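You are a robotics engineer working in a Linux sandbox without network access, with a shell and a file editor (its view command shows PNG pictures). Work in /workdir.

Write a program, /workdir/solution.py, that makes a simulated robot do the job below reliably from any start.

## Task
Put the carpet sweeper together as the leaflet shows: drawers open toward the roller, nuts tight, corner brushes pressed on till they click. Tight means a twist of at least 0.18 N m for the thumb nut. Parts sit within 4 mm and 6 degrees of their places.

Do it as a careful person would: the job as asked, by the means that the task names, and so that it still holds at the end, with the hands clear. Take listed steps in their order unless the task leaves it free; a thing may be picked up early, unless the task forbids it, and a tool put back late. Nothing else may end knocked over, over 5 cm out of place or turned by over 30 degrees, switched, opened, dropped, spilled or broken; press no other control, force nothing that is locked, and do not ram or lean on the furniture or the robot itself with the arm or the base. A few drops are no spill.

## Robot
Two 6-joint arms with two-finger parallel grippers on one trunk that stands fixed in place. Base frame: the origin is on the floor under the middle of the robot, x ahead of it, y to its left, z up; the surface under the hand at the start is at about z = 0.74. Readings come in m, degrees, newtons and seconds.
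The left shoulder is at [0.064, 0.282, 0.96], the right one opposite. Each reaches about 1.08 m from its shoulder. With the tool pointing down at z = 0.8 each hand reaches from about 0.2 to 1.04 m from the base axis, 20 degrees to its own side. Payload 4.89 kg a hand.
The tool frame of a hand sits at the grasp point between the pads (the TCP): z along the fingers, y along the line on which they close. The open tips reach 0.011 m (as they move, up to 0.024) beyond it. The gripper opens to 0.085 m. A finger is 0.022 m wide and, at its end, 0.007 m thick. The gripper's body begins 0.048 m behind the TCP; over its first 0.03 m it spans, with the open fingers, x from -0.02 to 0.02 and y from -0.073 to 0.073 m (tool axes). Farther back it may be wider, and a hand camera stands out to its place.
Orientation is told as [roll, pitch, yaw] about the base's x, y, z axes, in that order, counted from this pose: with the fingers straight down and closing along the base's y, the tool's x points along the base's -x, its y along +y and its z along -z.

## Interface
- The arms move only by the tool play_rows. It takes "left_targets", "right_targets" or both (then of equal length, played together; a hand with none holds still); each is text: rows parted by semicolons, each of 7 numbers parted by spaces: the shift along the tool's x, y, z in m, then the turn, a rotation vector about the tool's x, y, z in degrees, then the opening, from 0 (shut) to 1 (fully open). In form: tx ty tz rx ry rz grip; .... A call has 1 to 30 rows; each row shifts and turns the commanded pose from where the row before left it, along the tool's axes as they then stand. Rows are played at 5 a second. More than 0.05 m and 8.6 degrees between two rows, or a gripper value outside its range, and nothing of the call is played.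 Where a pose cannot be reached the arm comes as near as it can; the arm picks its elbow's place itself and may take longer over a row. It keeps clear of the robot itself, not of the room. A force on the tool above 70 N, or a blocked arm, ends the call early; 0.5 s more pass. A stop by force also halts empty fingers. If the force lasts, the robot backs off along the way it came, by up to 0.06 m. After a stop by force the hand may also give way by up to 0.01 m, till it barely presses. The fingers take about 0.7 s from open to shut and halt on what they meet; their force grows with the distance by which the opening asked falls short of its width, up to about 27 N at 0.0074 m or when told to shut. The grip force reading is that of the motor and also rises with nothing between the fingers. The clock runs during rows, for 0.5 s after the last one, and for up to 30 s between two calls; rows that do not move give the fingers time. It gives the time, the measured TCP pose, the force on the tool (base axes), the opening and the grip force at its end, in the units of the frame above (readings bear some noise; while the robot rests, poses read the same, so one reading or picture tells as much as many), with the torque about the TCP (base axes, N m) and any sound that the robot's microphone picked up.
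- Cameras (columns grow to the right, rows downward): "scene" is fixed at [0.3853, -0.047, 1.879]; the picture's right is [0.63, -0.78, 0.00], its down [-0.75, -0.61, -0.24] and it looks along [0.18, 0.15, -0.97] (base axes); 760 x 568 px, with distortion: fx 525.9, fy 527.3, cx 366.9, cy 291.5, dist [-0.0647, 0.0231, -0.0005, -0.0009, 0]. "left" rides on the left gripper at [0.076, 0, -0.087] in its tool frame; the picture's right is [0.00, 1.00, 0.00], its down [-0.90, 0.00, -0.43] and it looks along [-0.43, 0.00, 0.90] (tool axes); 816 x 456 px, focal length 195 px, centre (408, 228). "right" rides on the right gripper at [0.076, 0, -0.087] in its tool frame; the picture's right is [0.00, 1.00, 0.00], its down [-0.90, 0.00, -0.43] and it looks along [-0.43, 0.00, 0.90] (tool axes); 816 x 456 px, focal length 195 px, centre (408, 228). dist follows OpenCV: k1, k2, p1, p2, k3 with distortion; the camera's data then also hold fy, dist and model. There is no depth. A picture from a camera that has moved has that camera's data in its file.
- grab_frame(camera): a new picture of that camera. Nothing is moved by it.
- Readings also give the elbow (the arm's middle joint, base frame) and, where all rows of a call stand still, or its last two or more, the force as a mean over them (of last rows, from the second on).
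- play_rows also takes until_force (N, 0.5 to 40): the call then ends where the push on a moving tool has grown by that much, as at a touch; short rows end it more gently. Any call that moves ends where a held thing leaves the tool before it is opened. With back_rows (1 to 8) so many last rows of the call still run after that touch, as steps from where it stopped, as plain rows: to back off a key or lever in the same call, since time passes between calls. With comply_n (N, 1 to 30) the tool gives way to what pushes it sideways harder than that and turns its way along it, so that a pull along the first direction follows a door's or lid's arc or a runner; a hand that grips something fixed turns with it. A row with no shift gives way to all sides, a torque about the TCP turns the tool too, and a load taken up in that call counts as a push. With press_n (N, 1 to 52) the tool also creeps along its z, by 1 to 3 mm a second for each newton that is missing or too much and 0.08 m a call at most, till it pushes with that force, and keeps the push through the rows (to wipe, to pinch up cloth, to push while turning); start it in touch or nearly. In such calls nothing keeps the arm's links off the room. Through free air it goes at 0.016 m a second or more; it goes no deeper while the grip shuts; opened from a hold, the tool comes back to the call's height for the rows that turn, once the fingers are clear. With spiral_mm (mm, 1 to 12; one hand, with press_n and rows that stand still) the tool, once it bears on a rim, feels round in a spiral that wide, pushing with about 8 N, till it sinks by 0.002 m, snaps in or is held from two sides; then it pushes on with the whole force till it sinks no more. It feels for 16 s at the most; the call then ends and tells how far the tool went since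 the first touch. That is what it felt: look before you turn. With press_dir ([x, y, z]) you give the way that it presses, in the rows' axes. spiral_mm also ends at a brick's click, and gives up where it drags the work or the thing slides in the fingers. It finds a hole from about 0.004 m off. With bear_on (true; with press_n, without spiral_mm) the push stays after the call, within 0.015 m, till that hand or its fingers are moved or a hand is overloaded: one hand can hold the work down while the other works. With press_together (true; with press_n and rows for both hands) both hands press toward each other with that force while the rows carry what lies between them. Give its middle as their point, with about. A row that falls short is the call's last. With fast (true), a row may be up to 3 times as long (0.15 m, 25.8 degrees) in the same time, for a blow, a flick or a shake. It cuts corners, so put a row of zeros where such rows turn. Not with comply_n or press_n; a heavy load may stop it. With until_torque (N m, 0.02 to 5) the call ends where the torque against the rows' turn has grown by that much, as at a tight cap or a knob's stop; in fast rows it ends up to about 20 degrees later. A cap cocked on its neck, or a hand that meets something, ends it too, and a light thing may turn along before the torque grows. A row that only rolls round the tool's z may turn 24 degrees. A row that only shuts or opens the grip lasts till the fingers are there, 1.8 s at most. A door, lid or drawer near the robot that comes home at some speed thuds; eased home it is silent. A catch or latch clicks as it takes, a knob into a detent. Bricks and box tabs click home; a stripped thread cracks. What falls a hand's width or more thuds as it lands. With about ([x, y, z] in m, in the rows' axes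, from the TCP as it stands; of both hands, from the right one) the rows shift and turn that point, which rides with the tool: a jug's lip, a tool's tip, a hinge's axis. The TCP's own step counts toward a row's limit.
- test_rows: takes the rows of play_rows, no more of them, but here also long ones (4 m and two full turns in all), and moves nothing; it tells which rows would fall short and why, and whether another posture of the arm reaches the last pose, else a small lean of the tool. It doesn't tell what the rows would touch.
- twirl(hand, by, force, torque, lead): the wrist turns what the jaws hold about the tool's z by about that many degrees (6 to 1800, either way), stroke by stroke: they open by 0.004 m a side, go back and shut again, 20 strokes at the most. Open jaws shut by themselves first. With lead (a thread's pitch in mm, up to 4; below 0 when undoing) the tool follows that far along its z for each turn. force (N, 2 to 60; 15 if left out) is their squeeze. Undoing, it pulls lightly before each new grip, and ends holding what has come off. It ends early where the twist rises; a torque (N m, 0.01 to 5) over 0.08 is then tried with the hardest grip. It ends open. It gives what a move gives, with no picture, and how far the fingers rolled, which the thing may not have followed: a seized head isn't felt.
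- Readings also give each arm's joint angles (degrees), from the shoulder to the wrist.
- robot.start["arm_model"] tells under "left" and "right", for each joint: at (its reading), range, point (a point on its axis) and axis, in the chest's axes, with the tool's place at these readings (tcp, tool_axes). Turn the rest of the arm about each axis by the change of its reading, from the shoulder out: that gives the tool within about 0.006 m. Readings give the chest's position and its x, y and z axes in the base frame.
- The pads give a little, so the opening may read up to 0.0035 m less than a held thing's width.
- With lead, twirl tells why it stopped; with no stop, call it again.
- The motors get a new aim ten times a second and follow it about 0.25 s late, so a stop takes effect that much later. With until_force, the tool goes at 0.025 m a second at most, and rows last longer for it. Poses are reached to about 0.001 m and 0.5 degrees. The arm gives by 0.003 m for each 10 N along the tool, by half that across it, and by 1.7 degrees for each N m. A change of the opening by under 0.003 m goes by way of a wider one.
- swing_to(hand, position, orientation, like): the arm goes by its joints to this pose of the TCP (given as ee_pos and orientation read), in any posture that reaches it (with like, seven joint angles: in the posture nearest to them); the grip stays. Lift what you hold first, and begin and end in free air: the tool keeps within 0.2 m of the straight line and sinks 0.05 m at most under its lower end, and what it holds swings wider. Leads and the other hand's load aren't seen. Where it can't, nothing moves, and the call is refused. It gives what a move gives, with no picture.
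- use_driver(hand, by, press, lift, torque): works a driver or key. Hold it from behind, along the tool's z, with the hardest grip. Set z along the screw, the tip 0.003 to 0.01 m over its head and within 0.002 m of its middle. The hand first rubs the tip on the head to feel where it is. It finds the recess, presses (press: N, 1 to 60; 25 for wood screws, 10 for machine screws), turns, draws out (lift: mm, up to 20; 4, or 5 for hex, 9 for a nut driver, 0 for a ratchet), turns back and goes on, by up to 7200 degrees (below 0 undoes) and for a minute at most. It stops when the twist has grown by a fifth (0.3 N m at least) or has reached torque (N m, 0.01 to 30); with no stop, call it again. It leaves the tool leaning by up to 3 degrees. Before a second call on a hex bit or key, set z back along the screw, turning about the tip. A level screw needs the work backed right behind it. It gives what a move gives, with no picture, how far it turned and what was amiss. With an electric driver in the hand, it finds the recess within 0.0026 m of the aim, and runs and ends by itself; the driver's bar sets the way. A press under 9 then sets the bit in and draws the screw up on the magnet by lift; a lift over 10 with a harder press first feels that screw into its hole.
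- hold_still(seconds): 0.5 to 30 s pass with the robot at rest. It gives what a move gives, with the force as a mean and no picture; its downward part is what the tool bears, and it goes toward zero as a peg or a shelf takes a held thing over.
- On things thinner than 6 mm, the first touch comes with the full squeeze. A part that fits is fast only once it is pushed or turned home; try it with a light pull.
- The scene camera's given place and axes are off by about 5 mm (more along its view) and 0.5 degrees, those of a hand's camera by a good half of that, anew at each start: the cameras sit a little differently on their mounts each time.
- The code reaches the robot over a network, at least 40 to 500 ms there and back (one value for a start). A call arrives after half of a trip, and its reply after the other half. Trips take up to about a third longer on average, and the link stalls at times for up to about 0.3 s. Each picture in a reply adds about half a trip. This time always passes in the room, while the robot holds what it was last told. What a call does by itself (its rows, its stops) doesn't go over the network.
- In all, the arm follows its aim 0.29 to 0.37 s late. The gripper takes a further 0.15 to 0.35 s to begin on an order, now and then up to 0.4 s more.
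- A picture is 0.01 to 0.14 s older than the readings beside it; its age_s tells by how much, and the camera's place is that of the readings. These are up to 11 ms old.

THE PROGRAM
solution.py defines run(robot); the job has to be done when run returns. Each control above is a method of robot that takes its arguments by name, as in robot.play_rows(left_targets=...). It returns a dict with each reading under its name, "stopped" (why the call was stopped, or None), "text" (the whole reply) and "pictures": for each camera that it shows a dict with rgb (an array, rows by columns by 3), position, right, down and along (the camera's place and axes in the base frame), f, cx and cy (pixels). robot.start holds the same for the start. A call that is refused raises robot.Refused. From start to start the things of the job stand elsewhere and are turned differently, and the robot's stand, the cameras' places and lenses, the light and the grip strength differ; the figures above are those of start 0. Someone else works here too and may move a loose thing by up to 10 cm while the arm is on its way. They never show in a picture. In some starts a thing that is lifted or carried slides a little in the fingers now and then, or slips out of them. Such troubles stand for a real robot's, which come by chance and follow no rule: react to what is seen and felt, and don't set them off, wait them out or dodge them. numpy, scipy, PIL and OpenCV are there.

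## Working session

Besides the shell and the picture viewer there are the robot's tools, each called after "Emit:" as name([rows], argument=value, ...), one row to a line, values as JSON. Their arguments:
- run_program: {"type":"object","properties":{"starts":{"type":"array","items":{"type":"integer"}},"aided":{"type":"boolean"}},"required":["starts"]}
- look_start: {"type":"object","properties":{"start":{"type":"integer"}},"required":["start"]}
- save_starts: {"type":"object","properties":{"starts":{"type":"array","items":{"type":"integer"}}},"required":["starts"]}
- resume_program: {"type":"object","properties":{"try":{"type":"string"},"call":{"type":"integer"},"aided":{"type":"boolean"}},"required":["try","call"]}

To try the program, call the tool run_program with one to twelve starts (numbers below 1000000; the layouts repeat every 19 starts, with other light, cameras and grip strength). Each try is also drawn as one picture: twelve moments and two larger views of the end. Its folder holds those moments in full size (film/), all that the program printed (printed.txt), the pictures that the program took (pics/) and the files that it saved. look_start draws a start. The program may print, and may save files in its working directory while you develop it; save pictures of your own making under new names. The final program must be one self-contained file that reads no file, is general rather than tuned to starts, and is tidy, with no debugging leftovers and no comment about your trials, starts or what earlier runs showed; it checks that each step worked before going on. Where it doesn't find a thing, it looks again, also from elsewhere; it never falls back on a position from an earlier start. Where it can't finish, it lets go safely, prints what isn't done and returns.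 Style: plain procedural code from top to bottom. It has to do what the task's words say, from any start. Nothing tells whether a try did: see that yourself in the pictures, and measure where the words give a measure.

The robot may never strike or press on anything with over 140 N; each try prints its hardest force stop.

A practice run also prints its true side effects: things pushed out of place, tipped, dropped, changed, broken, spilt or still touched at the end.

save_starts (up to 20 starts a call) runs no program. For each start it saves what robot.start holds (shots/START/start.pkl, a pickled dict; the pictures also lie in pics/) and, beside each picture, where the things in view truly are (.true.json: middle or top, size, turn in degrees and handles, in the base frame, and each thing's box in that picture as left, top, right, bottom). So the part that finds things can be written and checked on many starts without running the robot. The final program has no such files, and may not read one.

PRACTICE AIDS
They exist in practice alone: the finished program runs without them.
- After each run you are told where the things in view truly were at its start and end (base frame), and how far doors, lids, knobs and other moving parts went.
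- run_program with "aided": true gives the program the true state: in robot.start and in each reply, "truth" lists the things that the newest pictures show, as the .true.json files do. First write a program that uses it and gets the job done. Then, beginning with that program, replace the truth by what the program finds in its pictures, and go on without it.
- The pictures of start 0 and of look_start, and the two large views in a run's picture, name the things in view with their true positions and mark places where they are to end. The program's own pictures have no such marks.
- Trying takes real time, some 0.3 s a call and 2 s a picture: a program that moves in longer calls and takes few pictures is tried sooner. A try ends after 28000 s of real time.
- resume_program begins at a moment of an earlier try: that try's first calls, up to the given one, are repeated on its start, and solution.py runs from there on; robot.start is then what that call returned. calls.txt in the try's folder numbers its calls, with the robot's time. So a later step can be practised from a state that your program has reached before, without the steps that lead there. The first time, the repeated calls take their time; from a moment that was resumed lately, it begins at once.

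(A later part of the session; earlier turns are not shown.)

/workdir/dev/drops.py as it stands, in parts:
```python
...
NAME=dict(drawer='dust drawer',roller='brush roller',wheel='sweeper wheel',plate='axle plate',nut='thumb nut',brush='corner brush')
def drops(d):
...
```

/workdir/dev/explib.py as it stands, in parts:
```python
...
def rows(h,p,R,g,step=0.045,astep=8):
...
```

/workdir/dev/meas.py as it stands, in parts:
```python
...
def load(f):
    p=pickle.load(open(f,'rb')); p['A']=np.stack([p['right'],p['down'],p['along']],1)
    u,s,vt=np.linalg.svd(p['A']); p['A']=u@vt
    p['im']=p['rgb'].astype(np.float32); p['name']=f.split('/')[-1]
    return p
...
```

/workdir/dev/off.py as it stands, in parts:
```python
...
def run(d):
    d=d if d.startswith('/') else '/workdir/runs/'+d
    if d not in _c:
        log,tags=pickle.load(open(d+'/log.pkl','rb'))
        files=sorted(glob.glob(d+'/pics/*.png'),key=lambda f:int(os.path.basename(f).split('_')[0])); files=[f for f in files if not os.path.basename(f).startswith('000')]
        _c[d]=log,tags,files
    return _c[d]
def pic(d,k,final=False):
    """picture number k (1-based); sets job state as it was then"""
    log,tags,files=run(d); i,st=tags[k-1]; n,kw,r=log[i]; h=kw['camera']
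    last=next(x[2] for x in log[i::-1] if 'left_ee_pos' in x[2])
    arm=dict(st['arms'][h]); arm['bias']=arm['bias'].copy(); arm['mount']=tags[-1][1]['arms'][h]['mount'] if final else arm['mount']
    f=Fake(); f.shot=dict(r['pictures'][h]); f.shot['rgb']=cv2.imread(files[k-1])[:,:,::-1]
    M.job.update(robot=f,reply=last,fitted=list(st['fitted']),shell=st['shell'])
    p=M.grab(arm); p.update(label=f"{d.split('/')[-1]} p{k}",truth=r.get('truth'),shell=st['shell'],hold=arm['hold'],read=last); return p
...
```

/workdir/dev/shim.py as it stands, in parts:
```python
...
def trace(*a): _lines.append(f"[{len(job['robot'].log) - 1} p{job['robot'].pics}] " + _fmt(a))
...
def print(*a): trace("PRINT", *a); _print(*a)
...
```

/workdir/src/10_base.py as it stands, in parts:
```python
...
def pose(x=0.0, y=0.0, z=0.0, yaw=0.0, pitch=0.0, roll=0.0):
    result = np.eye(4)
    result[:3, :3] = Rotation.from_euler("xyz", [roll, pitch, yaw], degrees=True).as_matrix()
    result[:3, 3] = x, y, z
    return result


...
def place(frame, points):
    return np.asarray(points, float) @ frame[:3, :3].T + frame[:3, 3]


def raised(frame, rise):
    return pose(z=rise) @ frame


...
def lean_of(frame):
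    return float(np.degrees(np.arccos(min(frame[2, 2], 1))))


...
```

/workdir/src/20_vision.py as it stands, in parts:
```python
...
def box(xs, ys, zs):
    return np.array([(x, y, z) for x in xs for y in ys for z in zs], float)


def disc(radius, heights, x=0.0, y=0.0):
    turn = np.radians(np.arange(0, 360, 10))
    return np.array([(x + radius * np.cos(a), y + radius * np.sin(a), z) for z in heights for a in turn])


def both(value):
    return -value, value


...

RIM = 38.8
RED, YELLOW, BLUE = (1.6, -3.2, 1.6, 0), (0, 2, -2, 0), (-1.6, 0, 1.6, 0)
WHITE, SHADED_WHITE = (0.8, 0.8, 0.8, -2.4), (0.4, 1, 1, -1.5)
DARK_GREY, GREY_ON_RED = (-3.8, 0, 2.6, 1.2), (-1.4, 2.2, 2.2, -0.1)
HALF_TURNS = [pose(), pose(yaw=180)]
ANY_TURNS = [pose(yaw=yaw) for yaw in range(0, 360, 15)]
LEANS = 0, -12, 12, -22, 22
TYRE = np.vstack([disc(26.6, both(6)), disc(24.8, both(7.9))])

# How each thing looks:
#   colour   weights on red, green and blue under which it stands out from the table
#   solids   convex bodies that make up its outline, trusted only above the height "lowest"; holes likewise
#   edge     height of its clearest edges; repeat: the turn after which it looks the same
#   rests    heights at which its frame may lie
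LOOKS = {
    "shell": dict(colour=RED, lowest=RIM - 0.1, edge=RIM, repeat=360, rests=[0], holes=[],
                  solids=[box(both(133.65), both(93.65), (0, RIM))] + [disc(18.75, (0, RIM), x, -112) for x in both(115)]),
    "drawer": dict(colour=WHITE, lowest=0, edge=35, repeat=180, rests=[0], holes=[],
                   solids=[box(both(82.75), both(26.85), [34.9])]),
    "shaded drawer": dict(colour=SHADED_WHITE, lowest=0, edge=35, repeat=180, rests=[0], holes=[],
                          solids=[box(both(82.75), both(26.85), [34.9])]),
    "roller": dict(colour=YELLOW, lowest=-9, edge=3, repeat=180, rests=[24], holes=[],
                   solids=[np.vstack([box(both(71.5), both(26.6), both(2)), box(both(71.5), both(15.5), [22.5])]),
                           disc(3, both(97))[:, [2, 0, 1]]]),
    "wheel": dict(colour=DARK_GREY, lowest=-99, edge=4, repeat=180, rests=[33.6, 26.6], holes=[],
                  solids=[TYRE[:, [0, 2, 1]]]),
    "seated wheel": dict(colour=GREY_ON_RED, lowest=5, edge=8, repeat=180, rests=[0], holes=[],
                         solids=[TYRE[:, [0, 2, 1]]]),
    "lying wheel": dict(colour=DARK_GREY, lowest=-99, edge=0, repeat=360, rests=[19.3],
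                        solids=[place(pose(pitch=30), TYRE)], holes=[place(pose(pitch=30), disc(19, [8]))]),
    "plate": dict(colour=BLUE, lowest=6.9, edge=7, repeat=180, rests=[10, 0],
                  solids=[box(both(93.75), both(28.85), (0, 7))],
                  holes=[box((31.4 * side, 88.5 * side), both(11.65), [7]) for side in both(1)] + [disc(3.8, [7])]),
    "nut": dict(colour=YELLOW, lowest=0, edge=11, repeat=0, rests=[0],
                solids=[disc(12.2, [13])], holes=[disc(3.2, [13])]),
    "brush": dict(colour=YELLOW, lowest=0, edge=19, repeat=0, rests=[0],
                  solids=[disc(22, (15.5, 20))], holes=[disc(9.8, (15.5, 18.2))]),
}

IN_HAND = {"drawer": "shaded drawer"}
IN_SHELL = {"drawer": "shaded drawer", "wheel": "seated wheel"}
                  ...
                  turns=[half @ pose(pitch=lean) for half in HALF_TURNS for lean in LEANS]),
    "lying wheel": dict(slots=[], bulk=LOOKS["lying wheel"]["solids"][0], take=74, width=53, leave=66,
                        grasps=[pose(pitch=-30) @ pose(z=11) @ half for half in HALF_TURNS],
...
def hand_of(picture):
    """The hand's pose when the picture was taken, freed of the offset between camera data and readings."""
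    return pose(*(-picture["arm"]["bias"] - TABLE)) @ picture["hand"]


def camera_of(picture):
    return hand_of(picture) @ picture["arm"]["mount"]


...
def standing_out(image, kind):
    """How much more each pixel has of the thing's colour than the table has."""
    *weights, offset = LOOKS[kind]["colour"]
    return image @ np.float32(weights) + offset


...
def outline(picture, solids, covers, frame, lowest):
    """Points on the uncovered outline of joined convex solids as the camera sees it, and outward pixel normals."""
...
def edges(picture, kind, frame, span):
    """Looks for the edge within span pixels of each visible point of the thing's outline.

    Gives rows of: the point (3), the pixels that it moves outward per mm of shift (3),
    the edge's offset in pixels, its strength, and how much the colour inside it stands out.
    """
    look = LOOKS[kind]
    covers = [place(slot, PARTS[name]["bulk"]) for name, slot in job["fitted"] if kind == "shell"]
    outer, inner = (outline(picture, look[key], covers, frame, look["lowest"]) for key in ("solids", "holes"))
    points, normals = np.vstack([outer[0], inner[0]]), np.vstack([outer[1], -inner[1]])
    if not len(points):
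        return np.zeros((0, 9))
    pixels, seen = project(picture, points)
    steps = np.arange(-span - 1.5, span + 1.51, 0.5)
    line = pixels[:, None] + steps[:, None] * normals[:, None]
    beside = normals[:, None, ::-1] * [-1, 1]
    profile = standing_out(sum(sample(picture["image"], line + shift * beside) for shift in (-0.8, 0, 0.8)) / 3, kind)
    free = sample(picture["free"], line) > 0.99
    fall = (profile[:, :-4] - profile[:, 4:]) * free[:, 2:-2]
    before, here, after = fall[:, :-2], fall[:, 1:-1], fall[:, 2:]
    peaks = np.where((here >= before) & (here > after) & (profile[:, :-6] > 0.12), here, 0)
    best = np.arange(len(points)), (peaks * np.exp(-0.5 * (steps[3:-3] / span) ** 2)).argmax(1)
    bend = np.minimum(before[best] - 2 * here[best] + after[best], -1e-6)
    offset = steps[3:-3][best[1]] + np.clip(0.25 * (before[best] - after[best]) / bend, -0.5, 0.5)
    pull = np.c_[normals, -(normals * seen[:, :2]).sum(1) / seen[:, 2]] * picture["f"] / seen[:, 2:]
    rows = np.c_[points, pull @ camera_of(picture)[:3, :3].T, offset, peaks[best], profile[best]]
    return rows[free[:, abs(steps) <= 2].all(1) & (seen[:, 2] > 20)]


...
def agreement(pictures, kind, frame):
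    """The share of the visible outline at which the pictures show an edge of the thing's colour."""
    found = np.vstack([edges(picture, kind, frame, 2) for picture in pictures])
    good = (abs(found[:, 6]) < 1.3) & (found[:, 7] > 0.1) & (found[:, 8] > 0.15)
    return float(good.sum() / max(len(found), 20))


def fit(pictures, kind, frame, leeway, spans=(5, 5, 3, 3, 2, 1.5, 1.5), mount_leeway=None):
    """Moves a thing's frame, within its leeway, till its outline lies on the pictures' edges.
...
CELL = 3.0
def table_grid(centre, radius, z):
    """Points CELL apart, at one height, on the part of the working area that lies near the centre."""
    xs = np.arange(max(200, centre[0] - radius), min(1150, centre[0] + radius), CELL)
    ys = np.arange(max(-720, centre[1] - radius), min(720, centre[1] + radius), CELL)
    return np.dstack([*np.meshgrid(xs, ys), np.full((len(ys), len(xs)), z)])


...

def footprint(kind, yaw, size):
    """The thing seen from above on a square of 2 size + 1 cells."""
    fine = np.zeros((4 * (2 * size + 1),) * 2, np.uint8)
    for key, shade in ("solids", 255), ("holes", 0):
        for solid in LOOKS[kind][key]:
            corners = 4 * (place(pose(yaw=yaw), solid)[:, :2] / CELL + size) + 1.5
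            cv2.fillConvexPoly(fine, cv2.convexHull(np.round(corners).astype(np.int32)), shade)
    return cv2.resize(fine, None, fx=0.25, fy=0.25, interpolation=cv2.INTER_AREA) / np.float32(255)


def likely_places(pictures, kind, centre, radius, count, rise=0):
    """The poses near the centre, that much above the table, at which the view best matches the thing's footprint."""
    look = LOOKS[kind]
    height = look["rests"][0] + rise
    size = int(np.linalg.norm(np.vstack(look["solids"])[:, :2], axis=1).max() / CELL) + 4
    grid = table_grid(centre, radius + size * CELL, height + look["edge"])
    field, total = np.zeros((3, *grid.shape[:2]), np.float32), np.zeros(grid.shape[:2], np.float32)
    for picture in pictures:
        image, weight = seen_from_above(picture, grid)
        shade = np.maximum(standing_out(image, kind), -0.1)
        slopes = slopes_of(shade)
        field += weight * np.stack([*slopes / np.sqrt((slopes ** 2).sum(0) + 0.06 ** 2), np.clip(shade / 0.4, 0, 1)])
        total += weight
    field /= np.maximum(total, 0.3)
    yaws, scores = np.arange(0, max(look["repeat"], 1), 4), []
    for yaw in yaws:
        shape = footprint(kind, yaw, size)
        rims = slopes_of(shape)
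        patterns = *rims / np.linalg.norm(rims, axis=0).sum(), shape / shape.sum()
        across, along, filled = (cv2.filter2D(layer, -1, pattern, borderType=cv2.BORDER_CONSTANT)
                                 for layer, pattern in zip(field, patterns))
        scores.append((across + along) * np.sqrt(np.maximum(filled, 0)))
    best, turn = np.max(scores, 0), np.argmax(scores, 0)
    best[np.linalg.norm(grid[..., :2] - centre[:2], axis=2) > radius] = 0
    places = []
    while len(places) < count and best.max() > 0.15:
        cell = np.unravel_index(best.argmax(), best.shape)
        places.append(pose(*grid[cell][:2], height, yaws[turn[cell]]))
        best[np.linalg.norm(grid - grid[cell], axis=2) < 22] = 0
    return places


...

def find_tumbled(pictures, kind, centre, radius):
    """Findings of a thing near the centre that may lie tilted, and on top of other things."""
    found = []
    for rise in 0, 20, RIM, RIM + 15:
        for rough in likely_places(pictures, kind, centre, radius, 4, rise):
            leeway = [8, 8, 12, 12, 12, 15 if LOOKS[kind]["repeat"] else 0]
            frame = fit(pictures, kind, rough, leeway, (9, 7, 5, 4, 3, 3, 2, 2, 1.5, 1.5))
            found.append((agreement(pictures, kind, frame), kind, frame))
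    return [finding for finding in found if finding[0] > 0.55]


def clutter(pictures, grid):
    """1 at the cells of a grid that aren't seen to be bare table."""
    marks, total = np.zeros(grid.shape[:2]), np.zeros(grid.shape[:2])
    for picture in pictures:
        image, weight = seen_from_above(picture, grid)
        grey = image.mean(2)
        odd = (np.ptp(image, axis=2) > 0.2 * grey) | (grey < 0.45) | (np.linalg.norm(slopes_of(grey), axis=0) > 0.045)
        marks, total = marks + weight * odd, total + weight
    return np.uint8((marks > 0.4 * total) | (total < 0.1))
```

View /workdir/v/a.png

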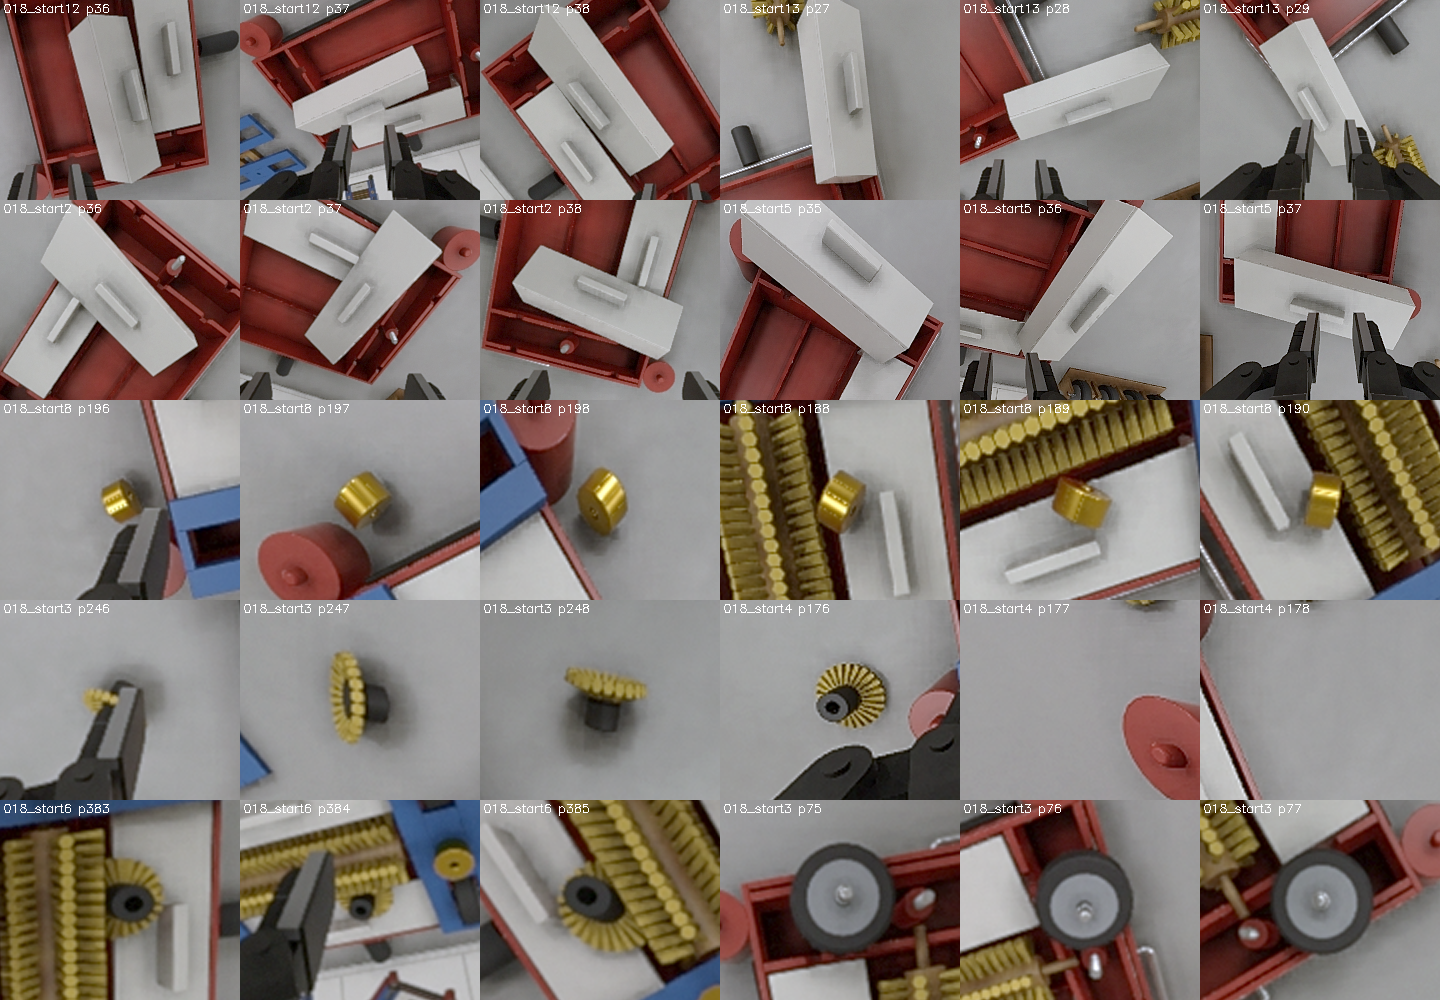

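```bash
cd /workdir && cp -r src dev/src_018 && python3 - <<'E'
def sub(f,a,b,n=1):
    s=open(f).read(); assert s.count(a)>=1,(f,a); assert n==0 or s.count(a)==n,(f,a,s.count(a)); open(f,'w').write(s.replace(a,b))
v='src/20_vision.py'
s=open(v).read()
a=s.index('RIM = 38.8'); b=s.index('IN_HAND = ')
s=s[:a]+'''RIM = 38.8
RED, YELLOW, BLUE = [(1.6, -3.2, 1.6, 0)], [(0, 2, -2, 0)], [(-1.6, 0, 1.6, 0)]
WHITE, SHADED_WHITE = [(0.8, 0.8, 0.8, -2.4)], [(0.4, 1, 1, -1.5)]
DARK_GREY, GREY_ON_RED = [(-3.8, 0, 2.6, 1.2), (6, 0, -7.2, 1.6)], [(-1.4, 2.2, 2.2, -0.1), (0, 0, -4, 3)]
HALF_TURNS = [pose(), pose(yaw=180)]
ANY_TURNS = [pose(yaw=yaw) for yaw in range(0, 360, 15)]
LEANS = 0, -12, 12, -22, 22
TYRE = np.vstack([disc(26.6, both(6)), disc(24.8, both(7.9))])[:, [0, 2, 1]]
DRAWER_TOP = box(both(82.75), both(26.85), [34.9])
BRISTLES = disc(22, (15.5, 20))


def look(colour, solids, holes=(), lowest=-99, edge=0, repeat=180, rests=(0,)):
    """How a thing looks.

    colour   weights on red, green and blue under all of which it stands out from the table
    solids   convex bodies that make up its outline, trusted only above the height "lowest"; holes likewise
    edge     height of its clearest edges; repeat: the turn after which it looks the same
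    rests    heights at which its frame may lie
    """
    return dict(colour=np.float32(colour), solids=solids, holes=list(holes),
                lowest=lowest, edge=edge, repeat=repeat, rests=rests)


LOOKS = {
    "shell": look(RED, [box(both(133.65), both(93.65), (0, RIM))] + [disc(18.75, (0, RIM), x, -112) for x in both(115)],
                  lowest=RIM - 0.1, edge=RIM, repeat=360),
    "drawer": look(WHITE, [DRAWER_TOP], edge=35),
    "shaded drawer": look(SHADED_WHITE, [DRAWER_TOP], edge=35),
    "tilted drawer": look(SHADED_WHITE, [np.vstack([DRAWER_TOP, DRAWER_TOP * [1, 1, 0]])], edge=25),
    "roller": look(YELLOW, [np.vstack([box(both(71.5), both(26.6), both(2)), box(both(71.5), both(15.5), [22.5])]),
                            disc(3, both(97))[:, [2, 0, 1]]], lowest=-9, edge=3, rests=(24,)),
    "wheel": look(DARK_GREY, [TYRE], edge=4, rests=(33.6, 26.6)),
    "seated wheel": look(GREY_ON_RED, [TYRE], lowest=5, edge=8),
    "lying wheel": look(DARK_GREY, [TYRE], [disc(19, [8])[:, [0, 2, 1]]]),
    "plate": look(BLUE, [box(both(93.75), both(28.85), (0, 7))],
                  [box((31.4 * side, 88.5 * side), both(11.65), [7]) for side in both(1)] + [disc(3.8, [7])],
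                  lowest=6.9, edge=7, rests=(10, 0)),
    "nut": look(YELLOW, [disc(12.2, [13])], [disc(3.2, [13])], edge=11, repeat=0),
    "tilted nut": look(YELLOW, [disc(12.4, (0, 12.6))], edge=6, repeat=0),
    "brush": look(YELLOW, [BRISTLES], [disc(9.8, (15.5, 18.2))], edge=19, repeat=0),
    "tilted brush": look(YELLOW, [BRISTLES], edge=18, repeat=0),
    "upturned brush": look(YELLOW, [BRISTLES], [disc(9.8, (0, 16))], edge=18, repeat=0),
}

# The looks of a part that has fallen, each with its pose over what it rests on.
LIES = {
    "drawer": [("tilted drawer", pose(z=12, roll=28))],
    "roller": [("roller", pose(z=24))],
    "wheel": [("wheel", pose(z=26.6)), ("seated wheel", pose(z=33.6)), ("lying wheel", pose(z=17, roll=68))],
    "plate": [("plate", pose())],
    "nut": [("nut", pose()), ("tilted nut", pose(-6.3, 0, 12.6, pitch=90))],
    "brush": [("brush", pose()), ("tilted brush", pose(-14, 0, 7.8, pitch=51)), ("upturned brush", pose(z=22, pitch=180))],
}
'''+s[b:]
open(v,'w').write(s)
sub(v,'''    *weights, offset = LOOKS[kind]["colour"]
    return image @ np.float32(weights) + offset
''','''    colour = LOOKS[kind]["colour"]
    return (image @ colour[:, :3].T + colour[:, 3]).min(-1)
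''')
sub(v,'''    look = LOOKS[kind]
    covers = [''','''    looks = LOOKS[kind]
    covers = [''')
sub(v,'outline(picture, look[key], covers, frame, look["lowest"])','outline(picture, looks[key], covers, frame, looks["lowest"])')
sub(v,'def footprint(kind, yaw, size):','def footprint(kind, frame, size):')
sub(v,'place(pose(yaw=yaw), solid)[:, :2]','place(frame, solid)[:, :2]')
sub(v,'''def likely_places(pictures, kind, centre, radius, count, rise=0):
    """The poses near the centre, that much above the table, at which the view best matches the thing's footprint."""
    look = LOOKS[kind]
    height = look["rests"][0] + rise
    size = int(np.linalg.norm(np.vstack(look["solids"])[:, :2], axis=1).max() / CELL) + 4
    grid = table_grid(centre, radius + size * CELL, height + look["edge"])
''','''def likely_places(pictures, kind, centre, radius, count, lie=None):
    """The poses near the centre at which the view best matches the footprint of the thing, at rest or lying as given."""
    looks = LOOKS[kind]
    lie = pose(z=looks["rests"][0]) if lie is None else lie
    size = int(np.linalg.norm(place(lie, np.vstack(looks["solids"]))[:, :2], axis=1).max() / CELL) + 4
    grid = table_grid(centre, radius + size * CELL, place(lie, [0, 0, looks["edge"]])[2])
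''')
sub(v,'''    yaws, scores = np.arange(0, max(look["repeat"], 1), 4), []
    for yaw in yaws:
        shape = footprint(kind, yaw, size)
''','''    yaws = np.arange(0, 360, 8) if 0 < lean_of(lie) < 180 else np.arange(0, max(looks["repeat"], 1), 4)
    scores = []
    for yaw in yaws:
        shape = footprint(kind, pose(yaw=yaw) @ lie, size)
''')
sub(v,'places.append(pose(*grid[cell][:2], height, yaws[turn[cell]]))','places.append(pose(*grid[cell][:2], 0, yaws[turn[cell]]) @ lie)')
s=open(v).read()
a=s.index('def find_tumbled'); b=s.index('def clutter')
s=s[:a]+'''def find_fallen(pictures, kind, centre, radius):
    """Findings of a part near the centre that may lie tilted, toppled, or on top of other things."""
    found = []
    for name, lie in LIES[kind]:
        for rise in 0, 20, RIM + 5:
            for rough in likely_places(pictures, name, centre, radius, 4, raised(lie, rise)):
                frame = fit(pictures, name, rough, [10, 10, 10, 15, 15, 15], (9, 7, 5, 4, 3, 3, 2, 2, 1.5, 1.5))
                if place(frame, np.vstack(LOOKS[name]["solids"]))[:, 2].min() > -4:
                    found.append((agreement(pictures, name, frame), name, frame))
    return found


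'''+s[b:]
s=s.replace('bulk=LOOKS["lying wheel"]["solids"][0]','bulk=TYRE')
open(v,'w').write(s)
sub('src/10_base.py','np.arccos(min(frame[2, 2], 1))','np.arccos(np.clip(frame[2, 2], -1, 1))')
E
python3 dev/build.py dev; cd dev; cat > strays.py <<'E'
"""stray finder against truth on the three-view sets of drop runs"""
from off import *
from drops import drops,NAME
import time
from multiprocessing import Pool
def triples(d):
    log,tags,_=run(d); L=open(f'/workdir/runs/{d}/trace.txt').read().split('\n'); kind=None; out={}
    for l in L:
        w=l.split()
        if len(w)<4 or w[0][0]!='[' or w[1][0]!='p': continue
        k=int(w[1][1:-1])
        if w[2]=='leads': kind=w[3]
        if w[2]=='stray?': out[k]=kind
    for kd,k,*_ in drops(d):
        if k+4<=len(tags) and len({log[tags[j-1][0]][1]['camera'] for j in (k+2,k+3,k+4)})==1: out.setdefault(k+4,kd)
    return [(d,kd,k) for k,kd in sorted(out.items())]
def one(a):
    d,kind,k=a
    P=[pic(d,j) for j in (k-2,k-1,k)]; C=[M.camera_of(p) for p in P]; H=M.hand_of(P[1])
    c=M.place(H,[-76.3+27,0,86.7-225]); t0=time.time()
    T={tuple(t['centre']):t for p in P for t in p['truth'] if t['name']==NAME[kind]}
    T=[(1000*np.array(t['centre'])-M.TABLE,t['tilt']) for t in T.values()]
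    f=M.find_fallen(P,kind,c,150)
    return a,c,T,[(s,n,F,[M.agreement([p],n,F) for p in P]) for s,n,F in f if s>.3],time.time()-t0,P[0]['shell']
if __name__=='__main__':
    A=[a for d in sorted(os.listdir('/workdir/runs')) if d[:3] in sys.argv[1].split(',') for a in triples(d) if a[1] in sys.argv[2].split(',')]
    with Pool(2) as p: R=p.map(one,A,1)
    pickle.dump(R,open('/tmp/strays.pkl','wb')); print(len(R),'sets, mean time',np.mean([r[4] for r in R]))
E
cat > strays2.py <<'E'
from off import *
R=pickle.load(open('/tmp/strays.pkl','rb')); MID=dict(drawer=24,roller=0,wheel=0,plate=3.5,nut=6.3,brush=11)
for kind in sys.argv[1].split(','):
    seen=set(); false=[]; rows=[]
    for (d,kd,k),c,T,F,_,S in R:
        if kd!=kind: continue
        cen=lambda f:M.place(f[2],[0,0,MID[kind]])
        for t,tilt in T:
            key=(d,*np.round(t/4))
            if np.linalg.norm((t-c)[:2])>140 or key in seen: continue
            seen.add(key)
            near=[f for f in F if np.linalg.norm(cen(f)-t)<25]
            if not near: rows.append((0,f'{d[9:]}p{k} MISS z{t[2]:.0f} t{tilt}')); continue
            f=max(near,key=lambda f:f[0]); ax=f[2][:3,1] if kind=='wheel' else f[2][:3,0] if kind=='roller' else f[2][:3,2]
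            tl=np.degrees(np.arccos(ax[2])); dt=min(abs(tl-tilt),abs(180-tl-tilt) if kind in('wheel','nut','roller','plate') else 999); e=np.linalg.norm(cen(f)-t)
            rows.append((f[0] if e<3 and dt<6 else min(f[0],.69),f"{d[9:]}p{k} {f[1].split()[0]} {f[0]:.2f} z{t[2]:.0f} t{tilt} err {e:.0f}/{dt:.0f}"))
        for f in F:
            if all(np.linalg.norm(cen(f)-t)>=25 for t,_ in T): false.append((round(f[0],2),d[9:],k,f[1].split()[0],*M.place(np.linalg.inv(S),cen(f)).round(-1).astype(int).tolist()))
    print(kind,len(rows),'real; good',sum(r[0]>=.75 for r in rows)); print('  ','; '.join(r[1] for r in sorted(rows) if r[0]<.75))
    print('   false',sorted(set(false))[::-1][:7])
E
time python3 strays.py 018 drawer,roller,wheel,plate,nut,brush; python3 strays2.py drawer,roller,wheel,plate,nut,brush
```

```text
Still running in the background as job /tmp/bash_jobs.1000/1c12ca6d7909 (pid 5831).
```

```bash
cat /tmp/bash_jobs.1000/1c12ca6d7909/stdout /tmp/bash_jobs.1000/1c12ca6d7909/stderr | cut -c1-1500
```

```text
225 sets, mean time 6.323374219470554
drawer 17 real; good 10
   0p36 MISS z24 t0; 2p38 MISS z27 t0; 5p44 MISS z24 t0; 12p38 tilted 0.54 z27 t0 err 1/0; 5p37 tilted 0.61 z27 t0 err 11/46; 13p46 tilted 0.89 z24 t0 err 0/7; 6p37 tilted 0.80 z24 t0 err 1/8
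   false [(0.59, '13', 39, 'tilted', 110, 110, 50), (0.58, '13', 34, 'tilted', 120, 160, 40), (0.57, '5', 37, 'tilted', -120, -50, 60), (0.55, '6', 30, 'tilted', -30, 60, 30), (0.53, '12', 38, 'tilted', 80, 0, 50), (0.52, '0', 36, 'tilted', 410, 100, 80), (0.5, '0', 29, 'tilted', 70, 130, 70)]
roller 14 real; good 11
   12p200 roller 0.68 z50 t71 err 3/1; 1p224 roller 0.71 z27 t90 err 1/2; 0p62 roller 0.74 z46 t74 err 2/2
   false [(0.52, '4', 66, 'roller', 30, 0, 30), (0.47, '1', 224, 'roller', -170, -140, 30), (0.46, '12', 200, 'roller', 0, -60, 40), (0.46, '1', 224, 'roller', -220, -90, 30), (0.45, '9', 48, 'roller', 20, -90, 60), (0.44, '1', 231, 'roller', 360, -270, 30), (0.43, '4', 66, 'roller', -50, 0, 30)]
wheel 82 real; good 74
   12p391 wheel 0.53 z34 t90 err 9/3; 6p107 wheel 0.55 z34 t90 err 6/0; 12p391 wheel 0.60 z34 t90 err 15/2; 2p86 wheel 0.60 z34 t90 err 6/1; 8p133 wheel 0.65 z34 t90 err 3/6; 6p107 lying 0.68 z57 t152 err 1/5; 12p422 seated 1.00 z26 t84 err 3/1; 12p429 seated 1.00 z26 t84 err 3/1
   false [(0.87, '12', 415, 'seated', -110, -310, 30), (0.85, '12', 436, 'seated', -110, -330, 30), (0.82, '9', 95, 'seated', -70, 10, 80), (0.81, '12', 415, 'seated', -110, -330, 30), (0.76, '9', 95, 'seated', -40, -20, 50), (0.75, '2', 86, 'seated', 0, 0, 80), (0.73, '3', 107, 'seated', -140, 60, 20)]
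plate 21 real; good 20
   3p152 plate 0.72 z17 t7 err 1/0
   false [(0.51, '3', 152, 'plate', 210, 40, 10), (0.49, '11', 454, 'plate', 240, 130, 10), (0.48, '3', 152, 'plate', 190, 100, 10), (0.48, '2', 279, 'plate', -60, 100, 40), (0.48, '11', 476, 'plate', 310, 120, 10), (0.48, '11', 454, 'plate', 310, 120, 10), (0.48, '11', 410, 'plate', 320, 120, 10)]
nut 13 real; good 13
   
   false [(0.73, '4', 158, 'tilted', 50, -20, 40), (0.72, '2', 334, 'tilted', 60, 20, 40), (0.72, '12', 544, 'tilted', -10, 210, 60), (0.71, '4', 163, 'tilted', -50, -20, 30), (0.69, '4', 163, 'tilted', -50, -20, 30), (0.69, '4', 158, 'tilted', 60, -20, 40), (0.68, '12', 628, 'tilted', 300, -10, 10)]
brush 10 real; good 8
   4p186 tilted 1.00 z11 t180 err 13/167; 4p196 tilted 1.00 z11 t180 err 13/171
   false [(0.78, '6', 376, 'tilted', -50, -30, 40), (0.72, '6', 376, 'tilted', 30, -30, 50), (0.61, '2', 499, 'tilted', -50, -20, 20), (0.6, '1', 378, 'tilted', 50, 10, 40), (0.59, '2', 499, 'tilted', -50, 0, 50), (0.56, '9', 202, 'tilted', -50, 0, 50), (0.56, '4', 178, 'tilted', 50, 10, 40)]

real	12m20.204s
user	23m29.348s
sys	0m4.949s
```

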